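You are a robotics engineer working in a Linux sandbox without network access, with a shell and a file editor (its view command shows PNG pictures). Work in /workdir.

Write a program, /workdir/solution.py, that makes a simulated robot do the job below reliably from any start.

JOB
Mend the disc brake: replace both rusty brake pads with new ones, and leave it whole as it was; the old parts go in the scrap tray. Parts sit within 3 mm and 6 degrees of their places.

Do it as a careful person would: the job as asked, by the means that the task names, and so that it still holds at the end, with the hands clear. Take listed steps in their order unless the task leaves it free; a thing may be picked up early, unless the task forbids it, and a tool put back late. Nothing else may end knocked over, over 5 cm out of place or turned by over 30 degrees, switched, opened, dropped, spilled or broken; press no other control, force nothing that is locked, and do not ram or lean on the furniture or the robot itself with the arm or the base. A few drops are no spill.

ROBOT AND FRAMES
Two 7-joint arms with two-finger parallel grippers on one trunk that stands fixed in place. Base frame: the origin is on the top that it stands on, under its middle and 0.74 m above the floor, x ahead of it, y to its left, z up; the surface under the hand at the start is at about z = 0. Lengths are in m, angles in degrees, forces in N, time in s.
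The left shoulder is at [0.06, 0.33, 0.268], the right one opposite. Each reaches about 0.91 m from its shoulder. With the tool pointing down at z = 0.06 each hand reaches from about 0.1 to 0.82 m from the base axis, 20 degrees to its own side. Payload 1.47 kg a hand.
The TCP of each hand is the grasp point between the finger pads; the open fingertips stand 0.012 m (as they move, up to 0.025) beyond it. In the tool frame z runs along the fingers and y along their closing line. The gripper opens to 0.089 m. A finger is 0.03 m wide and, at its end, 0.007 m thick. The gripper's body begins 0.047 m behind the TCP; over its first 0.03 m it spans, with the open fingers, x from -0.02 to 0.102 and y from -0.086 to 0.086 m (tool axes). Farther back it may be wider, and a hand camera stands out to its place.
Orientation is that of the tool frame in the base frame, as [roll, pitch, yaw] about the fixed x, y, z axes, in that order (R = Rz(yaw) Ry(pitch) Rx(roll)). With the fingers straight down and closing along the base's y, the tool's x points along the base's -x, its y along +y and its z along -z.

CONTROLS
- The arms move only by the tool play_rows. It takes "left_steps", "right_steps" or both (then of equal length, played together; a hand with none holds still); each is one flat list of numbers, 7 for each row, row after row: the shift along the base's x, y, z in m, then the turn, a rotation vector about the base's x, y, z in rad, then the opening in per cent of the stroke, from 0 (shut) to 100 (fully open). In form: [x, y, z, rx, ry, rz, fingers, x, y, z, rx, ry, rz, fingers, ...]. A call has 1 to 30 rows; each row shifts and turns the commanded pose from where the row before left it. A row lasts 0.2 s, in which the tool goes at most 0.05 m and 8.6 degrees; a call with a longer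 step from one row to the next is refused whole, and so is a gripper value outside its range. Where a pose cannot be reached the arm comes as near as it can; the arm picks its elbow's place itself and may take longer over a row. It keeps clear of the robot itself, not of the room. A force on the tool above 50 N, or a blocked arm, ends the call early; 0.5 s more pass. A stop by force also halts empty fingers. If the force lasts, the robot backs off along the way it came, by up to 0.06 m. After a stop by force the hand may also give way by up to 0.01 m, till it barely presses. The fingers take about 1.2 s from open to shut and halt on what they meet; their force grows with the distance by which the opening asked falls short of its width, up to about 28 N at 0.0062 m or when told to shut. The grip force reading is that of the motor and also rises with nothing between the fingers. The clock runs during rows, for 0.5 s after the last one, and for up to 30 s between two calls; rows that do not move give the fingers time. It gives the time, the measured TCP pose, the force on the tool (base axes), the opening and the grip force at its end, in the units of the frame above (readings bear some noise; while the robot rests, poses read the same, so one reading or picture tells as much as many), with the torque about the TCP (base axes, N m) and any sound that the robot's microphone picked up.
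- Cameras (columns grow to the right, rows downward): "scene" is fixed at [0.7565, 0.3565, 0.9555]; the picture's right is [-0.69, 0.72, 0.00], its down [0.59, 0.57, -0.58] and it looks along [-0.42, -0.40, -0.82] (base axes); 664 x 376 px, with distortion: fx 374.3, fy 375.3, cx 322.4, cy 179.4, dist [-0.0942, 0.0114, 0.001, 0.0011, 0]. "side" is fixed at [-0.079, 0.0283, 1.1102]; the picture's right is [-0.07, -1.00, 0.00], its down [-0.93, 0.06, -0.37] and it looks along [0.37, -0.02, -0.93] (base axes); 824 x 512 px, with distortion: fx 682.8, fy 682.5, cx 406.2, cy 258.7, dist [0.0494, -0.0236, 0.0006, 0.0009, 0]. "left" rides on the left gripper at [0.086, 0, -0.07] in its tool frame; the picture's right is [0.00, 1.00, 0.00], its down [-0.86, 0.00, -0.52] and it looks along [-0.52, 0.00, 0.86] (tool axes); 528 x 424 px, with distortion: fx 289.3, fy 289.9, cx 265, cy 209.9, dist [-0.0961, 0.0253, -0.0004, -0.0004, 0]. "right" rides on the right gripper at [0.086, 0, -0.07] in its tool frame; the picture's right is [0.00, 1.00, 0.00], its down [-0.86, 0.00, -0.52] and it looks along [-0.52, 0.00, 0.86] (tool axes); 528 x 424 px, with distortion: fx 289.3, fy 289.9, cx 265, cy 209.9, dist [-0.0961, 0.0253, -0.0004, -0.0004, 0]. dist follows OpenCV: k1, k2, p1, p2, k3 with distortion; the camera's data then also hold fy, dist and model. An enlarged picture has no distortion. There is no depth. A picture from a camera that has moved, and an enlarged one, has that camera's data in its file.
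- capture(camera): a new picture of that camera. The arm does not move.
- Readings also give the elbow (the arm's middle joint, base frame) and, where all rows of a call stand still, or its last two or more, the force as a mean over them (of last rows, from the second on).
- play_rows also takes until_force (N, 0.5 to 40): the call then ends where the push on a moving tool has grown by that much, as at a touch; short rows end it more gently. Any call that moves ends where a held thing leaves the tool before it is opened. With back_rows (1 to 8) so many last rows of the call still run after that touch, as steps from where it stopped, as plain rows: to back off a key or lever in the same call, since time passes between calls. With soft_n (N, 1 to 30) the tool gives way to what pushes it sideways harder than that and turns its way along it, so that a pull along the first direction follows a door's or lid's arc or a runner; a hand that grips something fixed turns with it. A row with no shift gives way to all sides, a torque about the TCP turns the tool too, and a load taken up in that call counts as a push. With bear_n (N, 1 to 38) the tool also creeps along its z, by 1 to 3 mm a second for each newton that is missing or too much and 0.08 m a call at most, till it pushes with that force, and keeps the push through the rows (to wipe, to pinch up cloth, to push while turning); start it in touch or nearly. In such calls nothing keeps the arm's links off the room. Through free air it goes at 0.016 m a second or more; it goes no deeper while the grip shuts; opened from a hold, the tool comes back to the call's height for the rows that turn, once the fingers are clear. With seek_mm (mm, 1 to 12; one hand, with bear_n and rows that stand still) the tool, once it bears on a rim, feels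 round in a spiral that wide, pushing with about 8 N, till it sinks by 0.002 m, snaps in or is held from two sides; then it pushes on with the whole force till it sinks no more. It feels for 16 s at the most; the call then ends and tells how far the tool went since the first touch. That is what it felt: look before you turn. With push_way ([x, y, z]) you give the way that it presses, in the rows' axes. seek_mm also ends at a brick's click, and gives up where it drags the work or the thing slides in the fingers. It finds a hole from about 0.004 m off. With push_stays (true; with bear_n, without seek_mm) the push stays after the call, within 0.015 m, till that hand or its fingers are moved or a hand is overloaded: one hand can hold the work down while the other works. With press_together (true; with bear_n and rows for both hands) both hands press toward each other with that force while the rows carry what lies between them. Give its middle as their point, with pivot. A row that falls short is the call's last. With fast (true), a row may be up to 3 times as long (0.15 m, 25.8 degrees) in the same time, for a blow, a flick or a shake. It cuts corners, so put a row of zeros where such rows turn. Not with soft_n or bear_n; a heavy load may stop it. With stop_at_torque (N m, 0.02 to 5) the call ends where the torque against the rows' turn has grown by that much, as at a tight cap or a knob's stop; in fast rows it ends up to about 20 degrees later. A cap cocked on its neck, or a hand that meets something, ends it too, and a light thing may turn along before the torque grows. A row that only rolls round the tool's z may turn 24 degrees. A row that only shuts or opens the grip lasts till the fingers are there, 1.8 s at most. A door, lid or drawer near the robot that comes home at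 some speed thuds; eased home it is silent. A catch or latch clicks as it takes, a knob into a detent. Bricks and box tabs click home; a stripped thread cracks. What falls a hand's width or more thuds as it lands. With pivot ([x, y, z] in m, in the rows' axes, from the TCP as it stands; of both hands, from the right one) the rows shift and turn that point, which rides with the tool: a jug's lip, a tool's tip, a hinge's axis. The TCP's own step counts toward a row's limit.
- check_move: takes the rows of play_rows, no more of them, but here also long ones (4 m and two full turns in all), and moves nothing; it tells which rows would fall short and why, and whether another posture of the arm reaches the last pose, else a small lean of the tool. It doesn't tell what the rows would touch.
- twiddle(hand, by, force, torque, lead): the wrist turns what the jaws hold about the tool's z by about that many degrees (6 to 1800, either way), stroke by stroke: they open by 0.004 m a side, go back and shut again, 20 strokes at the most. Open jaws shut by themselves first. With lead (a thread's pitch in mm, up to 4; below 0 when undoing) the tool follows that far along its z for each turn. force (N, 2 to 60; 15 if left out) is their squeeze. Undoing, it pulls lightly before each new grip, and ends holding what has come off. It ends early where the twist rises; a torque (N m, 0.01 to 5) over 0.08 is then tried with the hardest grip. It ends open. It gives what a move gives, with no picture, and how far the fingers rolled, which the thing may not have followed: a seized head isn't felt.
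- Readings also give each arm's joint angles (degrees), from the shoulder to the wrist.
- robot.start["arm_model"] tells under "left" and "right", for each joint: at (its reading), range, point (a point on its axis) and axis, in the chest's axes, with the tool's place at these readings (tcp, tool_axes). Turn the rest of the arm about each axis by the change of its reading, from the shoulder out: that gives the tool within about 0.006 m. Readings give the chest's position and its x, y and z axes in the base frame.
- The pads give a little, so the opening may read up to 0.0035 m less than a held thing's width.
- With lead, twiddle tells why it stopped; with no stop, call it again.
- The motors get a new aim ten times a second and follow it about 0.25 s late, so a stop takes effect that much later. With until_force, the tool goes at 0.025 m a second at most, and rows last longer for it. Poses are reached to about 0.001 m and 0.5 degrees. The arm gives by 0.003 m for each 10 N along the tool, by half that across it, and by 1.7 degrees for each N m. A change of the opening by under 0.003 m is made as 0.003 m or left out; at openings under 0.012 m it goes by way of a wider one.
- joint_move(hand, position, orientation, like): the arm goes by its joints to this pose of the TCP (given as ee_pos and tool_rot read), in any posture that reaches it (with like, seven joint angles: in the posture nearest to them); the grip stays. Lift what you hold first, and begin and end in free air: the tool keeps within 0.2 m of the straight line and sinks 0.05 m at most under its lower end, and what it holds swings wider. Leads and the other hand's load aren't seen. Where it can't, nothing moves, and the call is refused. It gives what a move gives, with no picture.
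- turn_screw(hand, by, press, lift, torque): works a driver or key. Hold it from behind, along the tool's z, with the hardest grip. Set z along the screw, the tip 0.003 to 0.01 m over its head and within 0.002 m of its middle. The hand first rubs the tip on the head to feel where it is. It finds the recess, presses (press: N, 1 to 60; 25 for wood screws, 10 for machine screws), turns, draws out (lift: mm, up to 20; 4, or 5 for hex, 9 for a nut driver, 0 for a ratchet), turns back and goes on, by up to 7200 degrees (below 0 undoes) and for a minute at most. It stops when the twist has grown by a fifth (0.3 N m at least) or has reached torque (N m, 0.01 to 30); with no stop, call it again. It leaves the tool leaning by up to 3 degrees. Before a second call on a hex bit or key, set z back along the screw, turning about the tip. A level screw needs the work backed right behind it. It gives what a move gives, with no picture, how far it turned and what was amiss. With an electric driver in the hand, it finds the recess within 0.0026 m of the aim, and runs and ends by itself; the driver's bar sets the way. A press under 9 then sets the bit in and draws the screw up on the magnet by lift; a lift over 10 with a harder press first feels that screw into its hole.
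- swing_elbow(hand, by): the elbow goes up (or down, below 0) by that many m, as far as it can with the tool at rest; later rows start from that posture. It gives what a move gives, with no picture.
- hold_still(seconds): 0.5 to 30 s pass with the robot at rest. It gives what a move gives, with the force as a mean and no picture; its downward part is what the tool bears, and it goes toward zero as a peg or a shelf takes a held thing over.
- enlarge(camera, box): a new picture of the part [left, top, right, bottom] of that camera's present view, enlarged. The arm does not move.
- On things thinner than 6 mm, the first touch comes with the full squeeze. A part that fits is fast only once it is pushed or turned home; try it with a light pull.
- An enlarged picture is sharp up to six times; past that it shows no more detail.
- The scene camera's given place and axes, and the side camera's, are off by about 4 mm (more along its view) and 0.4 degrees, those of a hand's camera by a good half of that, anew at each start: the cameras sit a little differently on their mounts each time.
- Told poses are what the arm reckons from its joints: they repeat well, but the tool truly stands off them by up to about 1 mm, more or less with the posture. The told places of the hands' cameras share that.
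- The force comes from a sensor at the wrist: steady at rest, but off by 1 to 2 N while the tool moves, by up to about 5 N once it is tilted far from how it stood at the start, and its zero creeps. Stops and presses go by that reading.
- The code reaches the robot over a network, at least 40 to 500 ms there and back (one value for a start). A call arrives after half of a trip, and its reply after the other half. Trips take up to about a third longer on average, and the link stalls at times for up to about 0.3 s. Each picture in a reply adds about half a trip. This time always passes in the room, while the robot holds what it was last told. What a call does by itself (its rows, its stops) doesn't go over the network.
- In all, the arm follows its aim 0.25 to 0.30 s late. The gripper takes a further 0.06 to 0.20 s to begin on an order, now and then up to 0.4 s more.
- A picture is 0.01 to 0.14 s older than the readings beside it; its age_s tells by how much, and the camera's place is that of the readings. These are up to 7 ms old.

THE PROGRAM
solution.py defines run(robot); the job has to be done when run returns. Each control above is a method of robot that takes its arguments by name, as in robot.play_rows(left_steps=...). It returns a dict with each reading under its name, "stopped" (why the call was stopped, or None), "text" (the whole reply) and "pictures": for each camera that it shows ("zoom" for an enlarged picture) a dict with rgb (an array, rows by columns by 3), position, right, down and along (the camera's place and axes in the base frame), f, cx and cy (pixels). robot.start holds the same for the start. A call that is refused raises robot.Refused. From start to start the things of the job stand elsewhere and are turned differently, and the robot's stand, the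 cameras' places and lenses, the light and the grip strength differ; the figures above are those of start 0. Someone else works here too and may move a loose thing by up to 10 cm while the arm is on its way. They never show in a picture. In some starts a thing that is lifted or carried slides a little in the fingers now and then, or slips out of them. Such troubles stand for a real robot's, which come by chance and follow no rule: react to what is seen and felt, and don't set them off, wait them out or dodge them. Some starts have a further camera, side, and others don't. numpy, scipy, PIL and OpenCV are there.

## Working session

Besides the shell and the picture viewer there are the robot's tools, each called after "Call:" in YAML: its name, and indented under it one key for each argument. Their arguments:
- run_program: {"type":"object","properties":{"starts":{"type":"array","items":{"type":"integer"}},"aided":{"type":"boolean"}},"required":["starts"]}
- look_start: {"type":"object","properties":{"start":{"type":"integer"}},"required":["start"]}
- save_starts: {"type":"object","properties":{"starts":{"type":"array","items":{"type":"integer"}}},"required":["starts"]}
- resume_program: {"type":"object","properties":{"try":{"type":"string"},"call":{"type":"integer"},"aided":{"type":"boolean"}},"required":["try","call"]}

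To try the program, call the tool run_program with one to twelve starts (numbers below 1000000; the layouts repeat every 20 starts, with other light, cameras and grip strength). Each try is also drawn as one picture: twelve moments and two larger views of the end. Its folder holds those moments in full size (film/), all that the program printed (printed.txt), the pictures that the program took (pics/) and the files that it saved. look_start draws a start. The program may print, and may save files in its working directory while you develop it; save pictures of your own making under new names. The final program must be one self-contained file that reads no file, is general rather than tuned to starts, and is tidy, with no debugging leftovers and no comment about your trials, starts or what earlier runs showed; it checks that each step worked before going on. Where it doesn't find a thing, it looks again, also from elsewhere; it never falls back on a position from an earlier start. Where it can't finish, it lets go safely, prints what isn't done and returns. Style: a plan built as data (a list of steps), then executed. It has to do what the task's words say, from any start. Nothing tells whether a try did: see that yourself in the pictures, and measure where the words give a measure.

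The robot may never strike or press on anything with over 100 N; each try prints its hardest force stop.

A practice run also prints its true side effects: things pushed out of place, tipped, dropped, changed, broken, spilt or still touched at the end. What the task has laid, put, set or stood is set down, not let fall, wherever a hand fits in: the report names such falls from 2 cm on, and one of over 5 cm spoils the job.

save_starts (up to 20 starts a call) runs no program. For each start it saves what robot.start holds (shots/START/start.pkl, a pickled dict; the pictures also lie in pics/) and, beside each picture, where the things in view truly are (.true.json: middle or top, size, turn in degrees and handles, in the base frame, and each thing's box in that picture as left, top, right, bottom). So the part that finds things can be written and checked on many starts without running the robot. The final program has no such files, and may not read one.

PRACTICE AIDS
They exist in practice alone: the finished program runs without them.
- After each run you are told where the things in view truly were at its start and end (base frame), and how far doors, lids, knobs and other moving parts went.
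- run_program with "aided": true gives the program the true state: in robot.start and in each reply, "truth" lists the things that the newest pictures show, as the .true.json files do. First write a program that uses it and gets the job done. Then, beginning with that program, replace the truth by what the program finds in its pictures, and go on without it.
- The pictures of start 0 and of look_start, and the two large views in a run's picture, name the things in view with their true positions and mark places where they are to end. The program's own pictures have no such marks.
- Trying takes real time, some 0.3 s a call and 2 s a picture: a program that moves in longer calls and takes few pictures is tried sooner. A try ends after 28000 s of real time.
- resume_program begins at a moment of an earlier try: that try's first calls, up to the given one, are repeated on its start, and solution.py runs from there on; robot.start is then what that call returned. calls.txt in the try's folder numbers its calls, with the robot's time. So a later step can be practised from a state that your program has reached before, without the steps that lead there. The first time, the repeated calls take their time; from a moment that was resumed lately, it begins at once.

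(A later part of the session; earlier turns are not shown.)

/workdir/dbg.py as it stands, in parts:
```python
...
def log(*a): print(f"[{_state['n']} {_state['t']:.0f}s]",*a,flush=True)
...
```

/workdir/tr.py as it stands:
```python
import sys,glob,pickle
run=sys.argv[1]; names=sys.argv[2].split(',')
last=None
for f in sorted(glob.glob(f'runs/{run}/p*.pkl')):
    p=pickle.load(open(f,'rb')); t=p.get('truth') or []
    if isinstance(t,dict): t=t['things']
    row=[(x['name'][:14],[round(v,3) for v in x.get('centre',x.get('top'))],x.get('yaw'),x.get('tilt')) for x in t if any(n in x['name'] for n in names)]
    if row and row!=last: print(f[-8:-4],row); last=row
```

Call:
run_program:
  starts: [1,2,5,7,8,9]
  aided: true

```text
start 1: the program ran to its end; ended at 566 s after 325 calls; force stops 1, the hardest at 118 N; side effects: none; picture: runs/025_start1/film.png
truly, at the start (base frame, m): new brake pad middle [0.194, 0.218, 0.067], turned -54.0 degrees; new brake pad middle [0.248, 0.256, 0.067], turned 126.0 degrees; retaining pin middle [0.378, 0.103, 0.15], turned -90.0 degrees; retaining pin middle [0.378, 0.047, 0.15], turned -90.0 degrees; rusty brake pad middle [0.372, 0.075, 0.153], turned -90.0 degrees; rusty brake pad middle [0.408, 0.075, 0.153], turned 90.0 degrees; scrap tray inside top [0.496, -0.245, 0.004], turned -107.0 degrees; pad holder middle [0.215, 0.233, 0.014], turned -54.0 degrees; leaflet middle [0.677, 0.425, 0.133], turned -89.0 degrees; pin dish middle [0.27, -0.19, 0.006], turned -90.0 degrees
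truly, at the end (base frame, m): new brake pad middle [0.408, 0.075, 0.153], turned 90.0 degrees; new brake pad middle [0.372, 0.075, 0.153], turned -90.0 degrees; retaining pin middle [0.31, 0.103, 0.145], turned -88.0 degrees; retaining pin middle [0.308, 0.046, 0.143], turned -87.0 degrees; rusty brake pad middle [0.529, -0.176, 0.012], turned 88.0 degrees; rusty brake pad middle [0.496, -0.269, 0.012], turned -26.0 degrees; scrap tray inside top [0.511, -0.222, 0.004], turned -114.0 degrees; pad holder middle [0.215, 0.233, 0.014], turned -54.0 degrees; pin dish middle [0.27, -0.19, 0.006], turned -90.0 degrees; scrap tray middle [0.511, -0.222, 0.023], turned -114.0 degrees
scrap the far rusty pad: a rusty pad slipped out of the fingers
scrap the far rusty pad: the fingers did not get hold of a rusty pad
scrap the far rusty pad: the fingers did not get hold of a rusty pad
Done.

start 2: the program crashed; ended at 560 s after 390 calls; force stops 0; side effects: bp old1 was dropped, not set down; picture: runs/025_start2/film.png
truly, at the start (base frame, m): new brake pad middle [0.329, 0.284, 0.067], turned -77.0 degrees; new brake pad middle [0.393, 0.299, 0.067], turned 103.0 degrees; retaining pin middle [0.378, 0.053, 0.15], turned -90.0 degrees; retaining pin middle [0.378, -0.003, 0.15], turned -90.0 degrees; rusty brake pad middle [0.372, 0.025, 0.153], turned -90.0 degrees; rusty brake pad middle [0.408, 0.025, 0.153], turned 90.0 degrees; scrap tray inside top [0.48, -0.287, 0.004], turned -94.0 degrees; pad holder middle [0.354, 0.29, 0.014], turned -77.0 degrees; pin dish middle [0.27, -0.24, 0.006], turned -90.0 degrees; scrap tray middle [0.48, -0.287, 0.023], turned -94.0 degrees
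truly, at the end (base frame, m): new brake pad middle [0.329, 0.284, 0.067], turned -77.0 degrees; new brake pad middle [0.393, 0.299, 0.067], turned 103.0 degrees; retaining pin middle [0.31, 0.053, 0.145], turned -88.0 degrees; retaining pin middle [0.31, -0.003, 0.145], turned -88.0 degrees; rusty brake pad middle [0.478, -0.312, 0.012], turned 176.0 degrees; rusty brake pad middle [0.548, 0.135, 0.008], turned -167.0 degrees; scrap tray inside top [0.48, -0.287, 0.004], turned -94.0 degrees; scrap tray middle [0.48, -0.287, 0.023], turned -94.0 degrees; brake fluid bottle middle [0.71, -0.295, 0.109], turned -98.0 degrees; brake cleaner can middle [0.68, -0.445, 0.097], turned -76.0 degrees; pin dish middle [0.27, -0.24, 0.006], turned -90.0 degrees; pad holder middle [0.354, 0.29, 0.014], turned -77.0 degrees
scrap the far rusty pad: a rusty pad slipped out of the fingers
scrap the far rusty pad: the fingers did not get hold of a rusty pad
scrap the far rusty pad: the fingers did not get hold of a rusty pad
scrap the far rusty pad: the fingers did not get hold of a rusty pad
scrap the far rusty pad: the fingers did not get hold of a rusty pad
scrap the far rusty pad: the fingers did not get hold of a rusty pad
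Traceback (most recent call last):
  File "solution.py", line 1401, in run
    carry_out(job, clear(step.hand))
    ~~~~~~~~~^^^^^^^^^^^^^^^^^^^^^^^
  File "solution.py", line 1384, in carry_out
    mark(job, step)  #DBG
    ~~~~^^^^^^^^^^^
  File "solution.py", line 1454, in mark
    _pickle.dump((_state['n'],[i for i,s in enumerate(PLAN) if s is step][0],_dump(job)),open('state%03d.pkl'%_state['n'],'wb'))
                              ~~~~~~~~~~~~~~~~~~~~~~~~~~~~~~~~~~~~~~~~~~~^^^
IndexError: list index out of range

start 5: the program ran to its end; ended at 635 s after 505 calls; force stops 0; side effects: none; picture: runs/025_start5/film.png
truly, at the start (base frame, m): new brake pad middle [0.201, 0.245, 0.067], turned -80.0 degrees; new brake pad middle [0.266, 0.256, 0.067], turned 100.0 degrees; retaining pin middle [0.378, 0.053, 0.15], turned -90.0 degrees; retaining pin middle [0.378, -0.003, 0.15], turned -90.0 degrees; rusty brake pad middle [0.372, 0.025, 0.153], turned -90.0 degrees; rusty brake pad middle [0.408, 0.025, 0.153], turned 90.0 degrees; scrap tray inside top [0.495, -0.268, 0.004], turned -51.0 degrees; pad holder middle [0.226, 0.249, 0.014], turned -80.0 degrees
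truly, at the end (base frame, m): new brake pad middle [0.408, 0.025, 0.153], turned 90.0 degrees; new brake pad middle [0.372, 0.024, 0.153], turned -90.0 degrees; retaining pin middle [0.309, 0.052, 0.145], turned -88.0 degrees; retaining pin middle [0.31, -0.004, 0.145], turned -88.0 degrees; rusty brake pad middle [0.51, -0.288, 0.012], turned -140.0 degrees; rusty brake pad middle [0.473, -0.245, 0.026], turned 40.0 degrees; scrap tray inside top [0.495, -0.268, 0.004], turned -51.0 degrees; pad holder middle [0.226, 0.249, 0.014], turned -80.0 degrees; pin dish middle [0.27, -0.24, 0.006], turned -90.0 degrees; scrap tray middle [0.495, -0.268, 0.023], turned -51.0 degrees
scrap the far rusty pad: the right arm was stopped: None
scrap the far rusty pad: a rusty pad slipped out of the fingers
fit the first new pad: a new pad slipped out of the fingers
fit the first new pad: the pad does not go down into its slot
fit the first new pad: the pad does not go down into its slot
fit the first new pad: a new pad slipped out of the fingers
Done.

start 7: the program ran to its end; ended at 424 s after 287 calls; force stops 0; side effects: none; picture: runs/025_start7/film.png
truly, at the start (base frame, m): new brake pad middle [0.218, 0.186, 0.067], turned -55.0 degrees; new brake pad middle [0.272, 0.224, 0.067], turned 125.0 degrees; retaining pin middle [0.378, -0.047, 0.15], turned -90.0 degrees; retaining pin middle [0.378, -0.103, 0.15], turned -90.0 degrees; rusty brake pad middle [0.372, -0.075, 0.153], turned -90.0 degrees; rusty brake pad middle [0.408, -0.075, 0.153], turned 90.0 degrees; scrap tray inside top [0.44, -0.349, 0.004], turned -89.0 degrees; leaflet middle [0.568, 0.242, 0.133], turned -78.0 degrees; pad holder middle [0.239, 0.201, 0.014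], turned -55.0 degrees
truly, at the end (base frame, m): new brake pad middle [0.409, -0.074, 0.153], turned 90.0 degrees; new brake pad middle [0.372, -0.075, 0.153], turned -90.0 degrees; retaining pin middle [0.309, -0.047, 0.144], turned -88.0 degrees; retaining pin middle [0.31, -0.104, 0.145], turned -88.0 degrees; rusty brake pad middle [0.44, -0.371, 0.012], turned -178.0 degrees; rusty brake pad middle [0.44, -0.313, 0.026], turned 2.0 degrees; scrap tray inside top [0.44, -0.349, 0.004], turned -89.0 degrees; pin dish middle [0.27, -0.34, 0.006], turned -90.0 degrees; scrap tray middle [0.44, -0.349, 0.023], turned -89.0 degrees; pad holder middle [0.239, 0.201, 0.014], turned -55.0 degrees; leaflet middle [0.568, 0.242, 0.133], turned -78.0 degrees
scrap the far rusty pad: a rusty pad slipped out of the fingers
fit the first new pad: the left arm was stopped: None
Done.

start 8: the program crashed; ended at 490 s after 357 calls; force stops 0; side effects: bp pad1 is still touched; picture: runs/025_start8/film.png
truly, at the start (base frame, m): new brake pad middle [0.222, 0.266, 0.067], turned -113.0 degrees; new brake pad middle [0.283, 0.24, 0.067], turned 67.0 degrees; retaining pin middle [0.378, 0.053, 0.15], turned -90.0 degrees; retaining pin middle [0.378, -0.003, 0.15], turned -90.0 degrees; rusty brake pad middle [0.372, 0.025, 0.153], turned -90.0 degrees; rusty brake pad middle [0.408, 0.025, 0.153], turned 90.0 degrees; scrap tray inside top [0.421, -0.313, 0.004], turned -83.0 degrees; leaflet middle [0.615, 0.347, 0.133], turned -92.0 degrees; pad holder middle [0.246, 0.255, 0.014], turned -113.0 degrees
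truly, at the end (base frame, m): new brake pad middle [0.408, 0.024, 0.153], turned 90.0 degrees; new brake pad middle [0.343, 0.026, 0.299], turned -90.0 degrees; retaining pin middle [0.31, 0.052, 0.145], turned -82.0 degrees; retaining pin middle [0.31, -0.003, 0.145], turned -88.0 degrees; rusty brake pad middle [0.422, -0.343, 0.012], turned -174.0 degrees; rusty brake pad middle [0.415, -0.278, 0.024], turned 7.0 degrees; scrap tray inside top [0.421, -0.313, 0.004], turned -83.0 degrees; pad holder middle [0.246, 0.255, 0.014], turned -113.0 degrees; pin dish middle [0.27, -0.24, 0.006], turned -90.0 degrees; scrap tray middle [0.421, -0.313, 0.023], turned -83.0 degrees
scrap the near rusty pad: a rusty pad slipped out of the fingers
fit the first new pad: a new pad slipped out of the fingers
fit the first new pad: the fingers did not get hold of a new pad
fit the second new pad: a new pad slipped out of the fingers
fit the second new pad: the pad in the fingers is not seen clearly
fit the second new pad: the pad in the fingers is not seen clearly
fit the second new pad: the pad in the fingers is not seen clearly
fit the second new pad: the pad in the fingers is not seen clearly
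fit the second new pad: the pad in the fingers is not seen clearly
Traceback (most recent call last):
  File "solution.py", line 1401, in run
    carry_out(job, clear(step.hand))
    ~~~~~~~~~^^^^^^^^^^^^^^^^^^^^^^^
  File "solution.py", line 1384, in carry_out
    mark(job, step)  #DBG
    ~~~~^^^^^^^^^^^
  File "solution.py", line 1454, in mark
    _pickle.dump((_state['n'],[i for i,s in enumerate(PLAN) if s is step][0],_dump(job)),open('state%03d.pkl'%_state['n'],'wb'))
                              ~~~~~~~~~~~~~~~~~~~~~~~~~~~~~~~~~~~~~~~~~~~^^^
IndexError: list index out of range

start 9: the program crashed; ended at 395 s after 275 calls; force stops 0; side effects: bp pad0 is still touched; bp old0 was dropped, not set down; picture: runs/025_start9/film.png
truly, at the start (base frame, m): new brake pad middle [0.291, 0.283, 0.067], turned -115.0 degrees; new brake pad middle [0.351, 0.255, 0.067], turned 65.0 degrees; retaining pin middle [0.328, 0.003, 0.15], turned -90.0 degrees; retaining pin middle [0.328, -0.053, 0.15], turned -90.0 degrees; rusty brake pad middle [0.322, -0.025, 0.153], turned -90.0 degrees; rusty brake pad middle [0.358, -0.025, 0.153], turned 90.0 degrees; scrap tray inside top [0.435, -0.313, 0.004], turned -61.0 degrees; pad holder middle [0.315, 0.272, 0.014], turned -115.0 degrees; leaflet middle [0.567, 0.335, 0.133], turned -90.0 degrees; scrap tray middle [0.435, -0.313, 0.023], turned -61.0 degrees
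truly, at the end (base frame, m): new brake pad middle [0.39, -0.023, 0.278], turned 90.0 degrees; new brake pad middle [0.351, 0.255, 0.067], turned 65.0 degrees; retaining pin middle [0.26, 0.003, 0.145], turned -88.0 degrees; retaining pin middle [0.259, -0.053, 0.145], turned -88.0 degrees; rusty brake pad middle [0.462, -0.362, 0.012], turned -135.0 degrees; rusty brake pad middle [0.429, -0.299, 0.024], turned 30.0 degrees; scrap tray inside top [0.445, -0.328, 0.004], turned -61.0 degrees; pad holder middle [0.315, 0.272, 0.014], turned -115.0 degrees; pin dish middle [0.22, -0.29, 0.006], turned -90.0 degrees; scrap tray middle [0.445, -0.328, 0.023], turned -61.0 degrees
scrap the near rusty pad: a rusty pad slipped out of the fingers
scrap the far rusty pad: a rusty pad slipped out of the fingers
fit the first new pad: a new pad slipped out of the fingers
fit the first new pad: the pad in the fingers is not seen clearly
fit the first new pad: the pad in the fingers is not seen clearly
fit the first new pad: the pad in the fingers is not seen clearly
fit the first new pad: the pad in the fingers is not seen clearly
fit the first new pad: the pad in the fingers is not seen clearly
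Traceback (most recent call last):
  File "solution.py", line 1401, in run
    carry_out(job, clear(step.hand))
    ~~~~~~~~~^^^^^^^^^^^^^^^^^^^^^^^
  File "solution.py", line 1384, in carry_out
    mark(job, step)  #DBG
    ~~~~^^^^^^^^^^^
  File "solution.py", line 1454, in mark
    _pickle.dump((_state['n'],[i for i,s in enumerate(PLAN) if s is step][0],_dump(job)),open('state%03d.pkl'%_state['n'],'wb'))
                              ~~~~~~~~~~~~~~~~~~~~~~~~~~~~~~~~~~~~~~~~~~~^^^
IndexError: list index out of range
```

```bash
cd /workdir && cat > lg.sh <<'E'
#!/bin/bash
# lg.sh run [from-pattern]
sed -n "/${2:-== scrap the near}/,\$p" runs/$1/log.txt | grep -v "   find\|brake right\|brake left\|pad seated" | sed 's/stopped in row \([0-9]*\) ([a-z]* hand): /r\1 /; s/the force on the tool changed by as much as was asked.*\[(\[/touch [([/; s/\(\.[0-9][0-9][0-9][0-9]\)[0-9]*/\1/g' | cut -c1-${3:-210}
E
chmod +x lg.sh; ./lg.sh 025_start1 "== scrap the far" | head -40; python3 tr.py 025_start1 rusty | tail -8; echo; ./lg.sh 025_start2 "== scrap the far" | head -60;  python3 tr.py 025_start2 rusty | tail -5
```

```text
[175 280s] == scrap the far rusty pad
[178 287s] there 1.0
[195 317s] pad in hand [-2.6 -0.3 -0.1 -0.2  0.7 -0.4] [ 507.7 -201.8   92.9    0.   -59.2   72.4] tool [   8.7   -0.7   98.8 -179.8   34.3    0.2] 0.9776
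[198 317s] DROPPED a rusty pad at [0.4967, -0.2366, 0.1195] width 0.0
[199 326s] LOST a rusty pad [ 519.9 -159.6   61.5   -0.1  -59.2   72.9] the held thing left the tool
scrap the far rusty pad: a rusty pad slipped out of the fingers
[204 331s] tray covered 0.3350 rim 1.0
[204 331s] == scrap the far rusty pad
[207 338s] there 0.0
[216 348s]    fallen a rusty pad [ 504.5 -225.9   19.1 -136.1   87.4  111.9] 0.83
[216 348s]    fallen a rusty pad [ 503.5 -225.6   21.4  122.9   85.1   11.5] 0.83
[216 348s]    fallen a rusty pad [ 503.1 -224.5   22.7   99.6   81.8  -11.6] 0.82
[216 348s]    fallen a rusty pad [ 505.2 -226.7   27.5 -130.5   80.5  117.3] 0.82
[216 348s]    fallen a rusty pad [ 504.  -225.5   18.1   49.7   79.1  -61.6] 0.81
[216 348s]    fallen a rusty pad [ 500.7 -233.8   -8.9   -8.4   58.9 -121.2] 0.76
[216 348s]    fallen a rusty pad [ 499.1 -239.   -19.8    3.    50.1 -108. ] 0.74
[216 348s]    fallen a rusty pad [ 502.2 -222.7   27.8   55.8   65.1  -51.5] 0.73
[216 348s]    fallen a rusty pad [ 500.9 -240.    73.8 -143.8   52.3  109.5] 0.72
[217 348s] grip 36 0.028 False [ 478.7 -312.6   52.   158.8    1.8 -101.3] 0.0093
[227 378s]    STOP r1 the held thing left the tool; the commanded pose is now the measured one [([0.4763, -0.311, 0.0421], [-0.5, 0.6, 2.1], 0.0)]
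[227 378s] gripped width 0.0
scrap the far rusty pad: the fingers did not get hold of a rusty pad
[234 392s] tray covered 0.3556 rim 1.0
[234 392s] == scrap the far rusty pad
[237 398s] there 0.0
[246 408s]    fallen a rusty pad [ 497.7 -221.2   42.5  175.3   82.7   51.7] 0.81
[246 408s]    fallen a rusty pad [ 497.7 -221.    42.   169.8   83.5   46.2] 0.81
[246 408s]    fallen a rusty pad [ 497.7 -221.    42.2  169.8   83.5   46.2] 0.81
[246 408s]    fallen a rusty pad [ 497.4 -221.1   43.2  178.1   82.7   54.6] 0.81
[246 408s]    fallen a rusty pad [ 496.8 -224.4   54.2 -172.5   74.3   63. ] 0.81
[246 408s]    fallen a rusty pad [ 498.  -221.4   43.2   20.    86.  -104.3] 0.78
[246 408s]    fallen a rusty pad [ 488.1 -232.5   89.4  176.2   47.4   52.5] 0.65
[247 408s] grip 37 0.028 False [ 453.1 -285.9   53.2 -177.4   -2.5 -124.8] -0.0004
[254 434s]    STOP r18 touch [([0.4545, -0.2869, 0.0439], [0.2, 1.0, 1.3], 0.0436)]
[254 434s] touched [-0.4 -1.3  9.4 -0.1 -0.2  0.2]
[256 437s] gripped width 0.0
[257 439s]    STOP r1 the force on the tool passed its limit at 118 N (the readings are from after th [([0.4536, -0.2874, 0.047], [-0.4, 0.6, -0.1], 0.044)]
scrap the far rusty pad: the fingers did not get hold of a rusty pad
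[265 454s] tray covered 0.5305 rim 1.0
[265 454s] == clear the right hand
p003 [('rusty brake pa', [0.372, 0.075, 0.153], -90.0, 0), ('rusty brake pa', [0.408, 0.075, 0.153], 90.0, 0)]
p163 [('rusty brake pa', [0.496, -0.251, 0.117], 163.0, 60), ('rusty brake pa', [0.408, 0.075, 0.153], 90.0, 0)]
p175 [('rusty brake pa', [0.488, -0.268, 0.012], 163.0, 90), ('rusty brake pa', [0.408, 0.075, 0.153], 90.0, 0)]
p194 [('rusty brake pa', [0.488, -0.268, 0.012], 163.0, 90), ('rusty brake pa', [0.494, -0.246, 0.128], -18.0, 59)]
p204 [('rusty brake pa', [0.483, -0.28, 0.012], 158.0, 90), ('rusty brake pa', [0.486, -0.273, 0.027], -21.0, 90)]
p234 [('rusty brake pa', [0.468, -0.273, 0.012], 146.0, 90), ('rusty brake pa', [0.465, -0.264, 0.027], -34.0, 90)]
p263 [('rusty brake pa', [0.529, -0.176, 0.012], 88.0, 90), ('rusty brake pa', [0.496, -0.269, 0.012], -26.0, 90)]

[177 237s] == scrap the far rusty pad
[180 242s] there 1.0
[194 261s] DROPPED a rusty pad at [0.441, -0.1478, 0.3455] width 0.0
[195 268s] LOST a rusty pad [ 411.6 -116.3  256.3   -0.1  -30.1  133. ] the held thing left the tool
scrap the far rusty pad: a rusty pad slipped out of the fingers
[199 273s] tray covered 0.3125 rim 0.9987
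[199 273s] == scrap the far rusty pad
[202 279s] there 0.0
[211 288s]    fallen a rusty pad [ 479.7 -253.1   18.   119.1   87.6   26.9] 0.8
[211 288s]    fallen a rusty pad [ 479.1 -253.1   19.5  112.6   84.9   20.7] 0.8
[211 288s]    fallen a rusty pad [ 479.5 -253.1   21.6  105.6   81.6   13.3] 0.8
[211 288s]    fallen a rusty pad [ 480.  -253.1   20.6   97.7   81.8    5.2] 0.8
[211 288s]    fallen a rusty pad [ 480.4 -254.7   26.1 -147.6   81.3  120. ] 0.8
[211 288s]    fallen a rusty pad [ 481.2 -255.5   -2.3   15.8   74.1  -77.5] 0.79
[211 288s]    fallen a rusty pad [ 480.1 -253.5    9.7   42.5   72.9  -49.3] 0.78
[211 288s]    fallen a rusty pad [ 479.5 -259.1   43.   176.1   67.3   83.5] 0.75
[211 288s]    fallen a rusty pad [ 482.8 -264.5  -22.5   25.8   56.3  -65.3] 0.73
[211 288s]    fallen a rusty pad [ 480.3 -260.7    2.8   17.3   57.4  -72.7] 0.68
[211 288s]    fallen a rusty pad [ 475.9 -286.9   57.    -3.4    2.7 -116. ] 0.62
[212 288s] grip 28 0.028 False [ 479.6 -294.6  168.   176.6    2.7 -116. ] 0.1070
[222 313s] gripped width 0.0
scrap the far rusty pad: the fingers did not get hold of a rusty pad
[228 326s] tray covered 0.3120 rim 0.9969
[228 326s] == scrap the far rusty pad
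[231 331s] there 0.0
[240 339s]    fallen a rusty pad [ 481.1 -253.9   18.7  123.    86.3   29.5] 0.81
[240 339s]    fallen a rusty pad [ 481.  -253.9   18.8  118.9   85.3   25.4] 0.81
[240 339s]    fallen a rusty pad [ 480.8 -253.9   18.1  109.    84.6   15.6] 0.81
[240 339s]    fallen a rusty pad [ 481.6 -254.6   26.7 -141.    80.7  125.6] 0.81
[240 339s]    fallen a rusty pad [ 479.3 -252.3   22.2   70.1   76.9  -21.7] 0.79
[240 339s]    fallen a rusty pad [ 480.9 -255.1    6.1   39.2   70.7  -52.6] 0.78
[240 339s]    fallen a rusty pad [ 482.  -262.8   51.4 -173.9   59.3   92.4] 0.73
[240 339s]    fallen a rusty pad [ 480.3 -265.3   56.1  179.4   55.4   85.7] 0.72
[240 339s]    fallen a rusty pad [ 479.6 -284.6  -40.     0.4   32.1  -93.8] 0.65
[240 339s]    fallen a rusty pad [ 479.4 -302.5   94.1 -172.9   29.4  -32.8] 0.6
[265 365s]    fallen a rusty pad [ 481.2 -253.7   26.1  144.1   82.2   50.2] 0.83
[265 365s]    fallen a rusty pad [ 480.4 -253.9   25.8 -178.7   82.8   88.1] 0.83
[265 365s]    fallen a rusty pad [ 481.1 -254.8   28.4  139.    80.5   44.9] 0.83
[265 365s]    fallen a rusty pad [ 480.3 -254.6    9.4   10.7   83.4  -82.3] 0.82
[265 365s]    fallen a rusty pad [ 480.7 -255.8   28.2   86.3   80.8   -7. ] 0.81
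[265 365s]    fallen a rusty pad [ 479.9 -277.2   71.  -178.6   40.2   87.9] 0.71
[265 365s]    fallen a rusty pad [ 480.2 -288.5   78.2 -178.    28.2   87.8] 0.67
[266 365s] grip 75 0.0796 True [ 478.8 -306.8   65.6  178.2   16.8  -93.7] 0.0121
[275 390s] gripped width 0.0
scrap the far rusty pad: the fingers did not get hold of a rusty pad
[282 404s] tray covered 0.3109 rim 0.9999
[282 404s] == scrap the far rusty pad
[285 410s] there 0.0
[294 416s]    fallen a rusty pad [ 479.4 -252.9   20.7  102.    84.     9.2] 0.81
[294 416s]    fallen a rusty pad [ 481.2 -253.    19.4 -107.    87.   159.1] 0.81
[294 416s]    fallen a rusty pad [ 480.7 -252.9   19.7 -103.5   85.8  163.5] 0.81
[294 416s]    fallen a rusty pad [ 478.8 -252.9   23.5  105.6   80.8   13.5] 0.81
[294 416s]    fallen a rusty pad [ 479.4 -253.5   28.7  138.8   81.1   46.2] 0.81
[294 416s]    fallen a rusty pad [ 478.6 -252.    30.3   93.1   76.6    1.3] 0.79
[294 416s]    fallen a rusty pad [ 478.5 -267.6   63.4  176.8   50.1   83.8] 0.7
[294 416s]    fallen a rusty pad [ 477.6 -288.5  -41.5   -1.3   27.9  -95.1] 0.63
[294 416s]    fallen a rusty pad [ 475.9 -288.4   54.4   -4.     1.9 -115.2] 0.61
[295 416s] grip 9 0.028 False [ 481.3 -295.1  165.3 -176.    -1.9   64.8] 0.1036
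[304 436s] gripped width 0.0
scrap the far rusty pad: the fingers did not get hold of a rusty pad
p003 [('rusty brake pa', [0.372, 0.025, 0.153], -90.0, 0), ('rusty brake pa', [0.408, 0.025, 0.153], 90.0, 0)]
p165 [('rusty brake pa', [0.481, -0.295, 0.117], 177.0, 55), ('rusty brake pa', [0.408, 0.025, 0.153], 90.0, 0)]
p177 [('rusty brake pa', [0.478, -0.312, 0.012], 176.0, 90), ('rusty brake pa', [0.408, 0.025, 0.153], 90.0, 0)]
p199 [('rusty brake pa', [0.478, -0.312, 0.012], 176.0, 90), ('rusty brake pa', [0.548, 0.135, 0.008], -167.0, 90)]
```

```bash
cd /workdir && ./lg.sh 025_start5 "== scrap the far" | grep -v "fallen.* 0\.[0-6]" | head -90; python3 tr.py 025_start5 "new brake" | tail -18
```

```text
[176 234s] == scrap the far rusty pad
[179 238s] there 1.0
[189 249s] DROPPED a rusty pad at [0.4052, 0.0231, 0.2358] width 0.0272
scrap the far rusty pad: the right arm was stopped: None
[190 255s] == scrap the far rusty pad
[191 256s]    STOP r3 the held thing left the tool; the commanded pose is now the measured one [([0.4057, 0.0212, 0.325], [-0.1, -0.3, -0.2], 0.0)]
[192 257s] LOST a rusty pad [ 414.8   19.6  226.1    0.3    0.5 -180. ] r3 the held thing left the tool; the commanded pose is now the measured one
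scrap the far rusty pad: a rusty pad slipped out of the fingers
[196 264s] tray covered 0.3158 rim 0.9999
[196 264s] == scrap the far rusty pad
[199 269s] there 1.0
[216 294s] pad in hand [-1.3 -0.1 -0.8  0.1 -0.1 -0.3] [ 463.7 -235.    92.5    0.6  -60.1  129. ] tool [   9.2   -0.6   99.7 -179.8   34.8    0.5] 0.9253
[220 302s]    STOP r5 touch [([0.4952, -0.2723, 0.0477], [0.0, 0.2, -0.9], 0.0279)]
[221 303s] laid 58.6538 0.0890 [ 495.4 -272.    47.7  180.   -25.1  129.9] [ 0.5  0.3 -0.1]
[228 310s] tray covered 0.5097 rim 1.0
[228 310s] == clear the right hand
[230 314s] == fit the first new pad
[232 318s] there 0.0
[232 318s] there 0.0
[234 325s] racked pad True [ 196.2  242.6    9.7   -0.     0.3 -170. ] 0.9454
[250 350s] pad in hand [-0.5  0.2  0.5 -0.   0.7  0. ] [411.2  25.4 192.8  -0.    0.5 179.9] tool [  3.7   0.9  99.4 179.9  19.7   0.4] 0.9179
[256 353s] DROPPED a new pad at [0.4069, 0.024, 0.251] width 0.0
[257 359s] LOST a new pad [ 410.5   25.6  151.7   -0.4   -0.  -179.9] the held thing left the tool
fit the first new pad: a new pad slipped out of the fingers
[260 361s] == fit the first new pad
[262 362s] there 0.0
[262 362s] there 0.0
[334 422s] grip 9 0.028 False [ 413.9   28.6  219.9 -173.5   -5.6 -171.4] 0.0331
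[353 453s] pad in hand [-11.4   7.5 -31.1   0.1  11.  -10.7] [355.8  31.9 165.7   0.1  10.7 -10.8] tool [ -12.8   -5.4  132.3 -178.7   10.7 -168.9] 0.7241
[357 458s]    STOP r4 touch [([0.3553, 0.0191, 0.2965], [-0.2, 0.6, -2.4], 0.0286)]
[358 459s] pad down [ 2.1 -0.8 67.1 -0.1  0.1  0.3] [-0.3  0.5 -3.1]
[360 461s] pad in hand [-13.9  -2.6  -2.1  -0.9   7.8  -0.5] [351.6  23.3 190.   -0.7   8.   -0.9] tool [ -17.2   -5.   133.2 -178.    18.5 -168.3] 0.7379
[368 470s]    STOP r6 touch [([0.3476, 0.0207, 0.2713], [0.5, -0.3, -2.6], 0.0286)]
[369 471s] pad down [-1.5  0.4 40.7 -0.   0.1 -0.1] [ 0.6 -0.1 -3.4]
[371 473s] pad in hand [ 17.3  -0.7   3.1   0.9 -13.5   1.1] [381.9  24.8 195.1   1.1 -13.2   1. ] tool [  -3.3   -1.4  134.6 -179.5    5.1 -169.9] 0.6206
[375 478s]    STOP r3 touch [([0.365, 0.0231, 0.2959], [0.1, 0.4, -2.5], 0.0286)]
[376 479s] pad down [ 2.1 -0.7 64.1 -0.1  0.1 -0.1] [-0.2  0.3 -2.8]
fit the first new pad: the pad does not go down into its slot
[377 480s] == fit the first new pad
[379 481s] pad in hand [-12.1  -2.9   1.6  -3.6  11.2  -2.8] [353.4  21.4 193.8  -3.7  11.4  -3. ] tool [ -17.2   -6.5  132.   179.4   16.8 -167.6] 0.6758
[387 490s]    STOP r5 touch [([0.3488, 0.0188, 0.272], [0.8, -0.7, -2.5], 0.0286)]
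[388 491s] pad down [-0.2  0.8 42.9  0.1  0.1 -0.1] [ 0.7 -1.6 -3. ]
[390 493s] pad in hand [ 14.1  -2.1   0.6   0.6 -12.1   1.2] [379.5  25.1 192.    1.1 -11.7   1.1] tool [  -3.1   -2.4  135.1  177.6    4.8 -169.2] 0.6137
[394 498s]    STOP r3 touch [([0.3654, 0.0225, 0.2963], [-0.1, 0.4, -2.3], 0.0286)]
[395 499s] pad down [ 1.7  0.4 63.6 -0.1 -0.1 -0. ] [ 0.   0.1 -2.6]
[397 501s] pad in hand [-13.2  -3.    2.1  -3.7  11.4  -2.8] [353.1  22.2 194.7  -3.4  11.5  -2.8] tool [ -16.4   -7.6  132.1  176.6   16.7 -167. ] 0.6965
[405 510s]    STOP r5 touch [([0.3508, 0.0183, 0.273], [0.5, -1.7, -2.5], 0.0286)]
[406 511s] pad down [ 0.9  1.2 43.6  0.2  0.2  0.4] [ 0.5 -1.5 -3. ]
fit the first new pad: the pad does not go down into its slot
[407 512s] == fit the first new pad
[409 513s] pad in hand [ 14.1  -1.9   0.    0.5 -11.6   1.3] [380.3  22.8 192.    0.4 -11.7   1.2] tool [  -3.5   -3.9  135.5  174.7    5.2 -168.7] 0.6137
[413 518s]    STOP r3 touch [([0.3652, 0.0212, 0.2967], [-0.2, 0.3, -2.3], 0.0286)]
[414 519s] pad down [ 1.9 -0.5 64.  -0.2  0.3 -0.1] [-0.2  0.2 -2.6]
[416 521s] pad in hand [-11.5  -2.2   0.9  -2.5  10.7  -1.8] [353.7  22.8 193.1  -2.5  10.6  -1.9] tool [ -17.    -7.2  133.6  174.6   16.2 -167.2] 0.6758
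[424 530s]    STOP r6 touch [([0.3485, 0.0176, 0.2726], [1.0, -1.9, -3.1], 0.0286)]
[425 531s] pad down [-0.9 -0.1 42.1 -0.1 -0.   0.2] [ 0.7 -2.  -1.6]
[426 532s]    STOP r3 the held thing left the tool; the commanded pose is now the measured one [([0.3476, 0.0196, 0.2928], [0.1, 0.6, -0.2], 0.0)]
[427 533s] LOST a new pad [364.1  28.4 159.1   0.7   0.3   0.4] r3 the held thing left the tool; the commanded pose is now the measured one
fit the first new pad: a new pad slipped out of the fingers
[429 534s] == fit the first new pad
[431 536s] there 0.1457
[431 536s] there 0.0
[440 542s]    fallen a new pad [380.1  26.5 150.2   2.   16.9 178.4] 0.75
[441 542s] grip 29 0.028 False [ 353.9   31.1  257.6 -178.1    1.9  177.9] 0.0734
[460 572s] pad in hand [-0.2  0.5 -8.8  0.5 -0.4  1.6] [ 410.7   25.3  182.3    0.7   -0.3 -178.3] tool [  -2.     0.4  107.3 -180.   -14.7   -1.4] 0.5970
[466 581s] pad down [-0.8  0.5 -2.  -0.1  0.1  0. ] [1.8 0.8 2.4]
[471 587s] == fit the second new pad
[473 588s] there 0.0005
[475 595s] racked pad False [ 271.2  256.1    9.2    0.     0.8 -170. ] 0.9545
[491 618s] pad in hand [-3.1  0.2 -8.  -0.2  2.2 -0.3] [362.4  25.  183.6  -0.2   2.7  -0.3] tool [ -5.6  -1.2 107.9 180.   22.3 180. ] 0.9241
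[499 629s]    STOP r12 touch [([0.3608, 0.0242, 0.204], [0.1, 1.0, -2.9], 0.0279)]
[500 630s] pad down [ 0.5  0.4 -1.2  0.  -0.1 -0.1] [ 1.3  2.9 -2.6]
Done.
p003 [('new brake pad', [0.201, 0.245, 0.067], -80.0, 0), ('new brake pad', [0.266, 0.256, 0.067], 100.0, 0)]
p250 [('new brake pad', [0.406, 0.025, 0.25], 90.0, 0), ('new brake pad', [0.266, 0.256, 0.067], 100.0, 0)]
p260 [('new brake pad', [0.408, 0.025, 0.153], 90.0, 0), ('new brake pad', [0.266, 0.256, 0.067], 100.0, 0)]
p353 [('new brake pad', [0.362, 0.029, 0.222], 81.0, 4), ('new brake pad', [0.266, 0.256, 0.067], 100.0, 0)]
p360 [('new brake pad', [0.354, 0.023, 0.248], 91.0, 2), ('new brake pad', [0.266, 0.256, 0.067], 100.0, 0)]
p371 [('new brake pad', [0.364, 0.023, 0.25], 91.0, 14), ('new brake pad', [0.266, 0.256, 0.067], 100.0, 0)]
p379 [('new brake pad', [0.36, 0.024, 0.25], 90.0, 0), ('new brake pad', [0.266, 0.256, 0.067], 100.0, 0)]
p390 [('new brake pad', [0.363, 0.023, 0.247], 92.0, 13), ('new brake pad', [0.266, 0.256, 0.067], 100.0, 0)]
p397 [('new brake pad', [0.36, 0.024, 0.251], 90.0, 1), ('new brake pad', [0.266, 0.256, 0.067], 100.0, 0)]
p409 [('new brake pad', [0.363, 0.021, 0.248], 91.0, 13), ('new brake pad', [0.266, 0.256, 0.067], 100.0, 0)]
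p416 [('new brake pad', [0.359, 0.024, 0.25], 90.0, 0), ('new brake pad', [0.266, 0.256, 0.067], 100.0, 0)]
p429 [('new brake pad', [0.362, 0.028, 0.196], 89.0, 17), ('new brake pad', [0.266, 0.256, 0.067], 100.0, 0)]
p460 [('new brake pad', [0.406, 0.026, 0.24], 92.0, 1), ('new brake pad', [0.266, 0.256, 0.067], 100.0, 0)]
p471 [('new brake pad', [0.408, 0.025, 0.153], 90.0, 0), ('new brake pad', [0.266, 0.256, 0.067], 100.0, 0)]
p491 [('new brake pad', [0.408, 0.025, 0.153], 90.0, 0), ('new brake pad', [0.37, 0.024, 0.24], -90.0, 2)]
p505 [('new brake pad', [0.408, 0.025, 0.153], 90.0, 0), ('new brake pad', [0.372, 0.024, 0.153], -90.0, 0)]
```

```bash
cd /workdir && ./lg.sh 025_start8 "== scrap the near" | grep -v "fallen.* 0\.[0-6]" | head -60; python3 tr.py 025_start8 "new brake" | tail -8;  ./lg.sh 025_start9 "== fit the first" | head -20; ./lg.sh 025_start7 "== fit the first" | head
```

```text
[136 179s] == scrap the near rusty pad
[138 180s] there 1.0
[151 202s] pad in hand [ 2.4 -0.5 -0.7 -0.1 -0.2 -0. ] [ 412.1 -268.8   91.3   -0.2   59.8  -82.9] tool [  -9.7    1.   100.2 -180.    34.8 -179.9] 1.0
[155 204s] DROPPED a rusty pad at [0.4271, -0.359, 0.0701] width 0.0
[156 210s] LOST a rusty pad [ 414.4 -278.2   11.4   -0.4   59.9  -82.3] the held thing left the tool
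scrap the near rusty pad: a rusty pad slipped out of the fingers
[161 216s] tray covered 0.3194 rim 0.9994
[161 216s] == scrap the far rusty pad
[164 221s] there 1.0
[179 245s] pad in hand [-2.8 -0.6 -0.5 -0.4  0.6 -0. ] [ 413.9 -267.9   91.7    0.8  -59.2   96.2] tool [   8.6   -0.6   99.4 -179.9   34.2    0.6] 0.9029
[183 254s]    STOP r3 touch [([0.4201, -0.3132, 0.0484], [-0.6, -0.3, -1.3], 0.0281)]
[184 255s] laid 58.3526 0.0886 [ 420.6 -312.7   48.6  180.   -24.8   97.7] [-0.1  0.3  0.4]
[191 262s] tray covered 0.5580 rim 0.9998
[191 262s] == clear the right hand
[193 266s] == fit the first new pad
[195 270s] there 0.0
[195 270s] there 0.0
[197 277s] racked pad True [217.9 267.5  11.7  -0.3  -0.3 157.2] 0.9545
[213 301s] pad in hand [ 0.5 -0.7 -1.3  0.2 -0.1  0. ] [ 410.5   25.3  190.8    0.8   -0.3 -179.8] tool [  4.2   1.  101.6 179.9  20.2  -0.1] 0.8955
[218 304s] DROPPED a new pad at [0.4049, 0.0245, 0.2542] width 0.0
[219 309s] LOST a new pad [ 409.2   25.9  152.6   -0.2    0.1 -179.7] the held thing left the tool
fit the first new pad: a new pad slipped out of the fingers
[222 311s] == fit the first new pad
[224 313s] there 0.0
[224 313s] there 0.0555
[281 359s] grip 8 0.028 False [ 409.9   30.   220.3 -163.7    1.3 -173.5] 0.0296
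[290 376s] gripped width 0.0343
fit the first new pad: the fingers did not get hold of a new pad
[294 381s] == fit the second new pad
[296 382s] there 0.0
[298 388s] racked pad False [287.8 237.7  11.2  -0.3  -0.2 157.2] 0.9454
[313 405s] DROPPED a new pad at [0.3063, 0.1934, 0.3452] width 0.0
[314 411s] LOST a new pad [303.6 197.1 245.3  -0.4   0.  125.6] the held thing left the tool
fit the second new pad: a new pad slipped out of the fingers
[316 415s] == fit the second new pad
[318 417s] there 0.0
[318 417s] there 0.0642
[327 424s]    fallen a new pad [257.4 127.8  33.4 142.8  79.7  60. ] 0.74
[328 424s] grip 0 0.028 False [265.4  55.1  39.4 172.3  36.5  92.1] 0.0020
[336 452s]    STOP r18 touch [([0.2678, 0.0483, 0.0308], [1.1, 0.0, 0.2], 0.0439)]
[336 452s] touched [-0.4  0.7 11.2 -0.1 -0.2  0.2]
[349 484s] pad in hand [  0.6  -0.3 -33.1  -0.2  -2.5  -0.1] [367.3  24.6 159.4  -0.5  -2.7   0.1] tool [   5.4   -0.3  140.   179.7   -2.4 -179.9] 0.3862
fit the second new pad: the pad in the fingers is not seen clearly
[349 484s] == fit the second new pad
[351 485s] pad in hand [ -3.1   0.3 -19.2  -0.1   1.9   0.2] [362.   25.  172.5  -0.3   2.4   0.3] tool [ -1.   -0.4 126.2 179.9   1.9 179.8] 0.3448
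fit the second new pad: the pad in the fingers is not seen clearly
[351 485s] == fit the second new pad
[353 487s] pad in hand [  0.9  -0.4 -31.4   0.    5.    0.2] [367.1  24.8 160.5   0.2   5.    0.3] tool [ -13.     0.5  137.8 -180.     5.   179.8] 0.3931
fit the second new pad: the pad in the fingers is not seen clearly
[353 487s] == fit the second new pad
[355 488s] pad in hand [  0.6  -0.3 -31.5  -0.7   5.2  -0.4] [366.5  25.  160.5  -0.8   5.4  -0.3] tool [ -13.2   -1.4  137.9  179.3    5.2 -179.6] 0.4
fit the second new pad: the pad in the fingers is not seen clearly
[355 488s] == fit the second new pad
[357 490s] pad in hand [ -1.7   0.9 -26.2   0.7   3.9   0.4] [364.4  26.2 165.8   0.6   4.1   0.5] tool [  -7.3    0.7  133.  -179.3    3.9  179.6] 0.3724
fit the second new pad: the pad in the fingers is not seen clearly
[357 490s] == clear the left hand
p003 [('new brake pad', [0.222, 0.266, 0.067], -113.0, 0), ('new brake pad', [0.283, 0.24, 0.067], 67.0, 0)]
p213 [('new brake pad', [0.406, 0.025, 0.247], 90.0, 1), ('new brake pad', [0.283, 0.24, 0.067], 67.0, 0)]
p222 [('new brake pad', [0.408, 0.025, 0.153], 90.0, 0), ('new brake pad', [0.283, 0.24, 0.067], 67.0, 0)]
p294 [('new brake pad', [0.408, 0.024, 0.153], 90.0, 0), ('new brake pad', [0.283, 0.24, 0.067], 67.0, 0)]
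p316 [('new brake pad', [0.408, 0.024, 0.153], 90.0, 0), ('new brake pad', [0.267, 0.069, 0.008], -175.0, 90)]
p349 [('new brake pad', [0.408, 0.024, 0.153], 90.0, 0), ('new brake pad', [0.342, 0.026, 0.299], -90.0, 163)]
p351 [('new brake pad', [0.408, 0.024, 0.153], 90.0, 0), ('new brake pad', [0.342, 0.025, 0.299], -90.0, 164)]
p355 [('new brake pad', [0.408, 0.024, 0.153], 90.0, 0), ('new brake pad', [0.343, 0.026, 0.299], -90.0, 164)]
[211 295s] == fit the first new pad
[213 299s] there 0.0
[213 299s] there 0.0
[217 307s] racked pad True [285.2 284.1  10.1   0.   -0.1 155. ] 0.9454
[233 325s] DROPPED a new pad at [0.327, 0.1138, 0.3442] width 0.0
[234 332s] LOST a new pad [ 328.1  118.1  243.5   -0.3    0.2 -110.2] the held thing left the tool
fit the first new pad: a new pad slipped out of the fingers
[236 335s] == fit the first new pad
[238 337s] there 0.0
[238 337s] there 0.0
[247 344s]    fallen a new pad [ 272.8  173.9   17.  -135.5   87.    70.9] 0.84
[248 344s] grip 34 0.028 False [ 193.6  133.6   36.9  177.9    2.1 -153.6] 0.0160
[267 388s] pad in hand [ 49.6   1.1  24.7  -0.2 -33.7  -0.2] [311.7 -25.  216.8  -0.2 -33.8 180. ] tool [   4.4   -1.7   96.  -179.6   33.7    0.4] 0.2462
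fit the first new pad: the pad in the fingers is not seen clearly
[267 388s] == fit the first new pad
[269 390s] pad in hand [ 53.3   1.6  37.2   1.7 -39.8  -1.2] [308.4 -25.8 229.1   1.7 -39.6 178.5] tool [  3.8  -0.   87.8 178.7  39.8   0.1] 0.2985
fit the first new pad: the pad in the fingers is not seen clearly
[269 390s] == fit the first new pad
[271 391s] pad in hand [ 50.9   1.2  30.1  -0.2 -35.1   0.2] [310.6 -25.2 222.3  -0.3 -35.2 180. ] tool [   2.5   -1.3   92.2 -179.9   35.1   -0.1] 0.2388
fit the first new pad: the pad in the fingers is not seen clearly
[221 319s] == fit the first new pad
[223 323s] there 0.0
[223 323s] there 0.0
[225 331s] racked pad True [ 213.7  182.9   10.5   -0.1   -0.  -145.3] 0.9454
[237 344s] DROPPED a new pad at [0.2174, 0.1857, 0.1281] width 0.0279
fit the first new pad: the left arm was stopped: None
[238 349s] == fit the first new pad
[242 358s] pad in hand [  0.7  -0.8 -18.8  -0.1  -1.2   0. ] [ 411.   -72.9  173.4   -0.1   -1.5 -180. ] tool [  6.5   0.9 118.7 180.   21.    0.1] 0.6268
[250 369s] pad down [-0.4 -0.3 -1.3  0.  -0.1 -0. ] [ 2.4 -0.6  1.1]
[254 374s] == fit the second new pad
```

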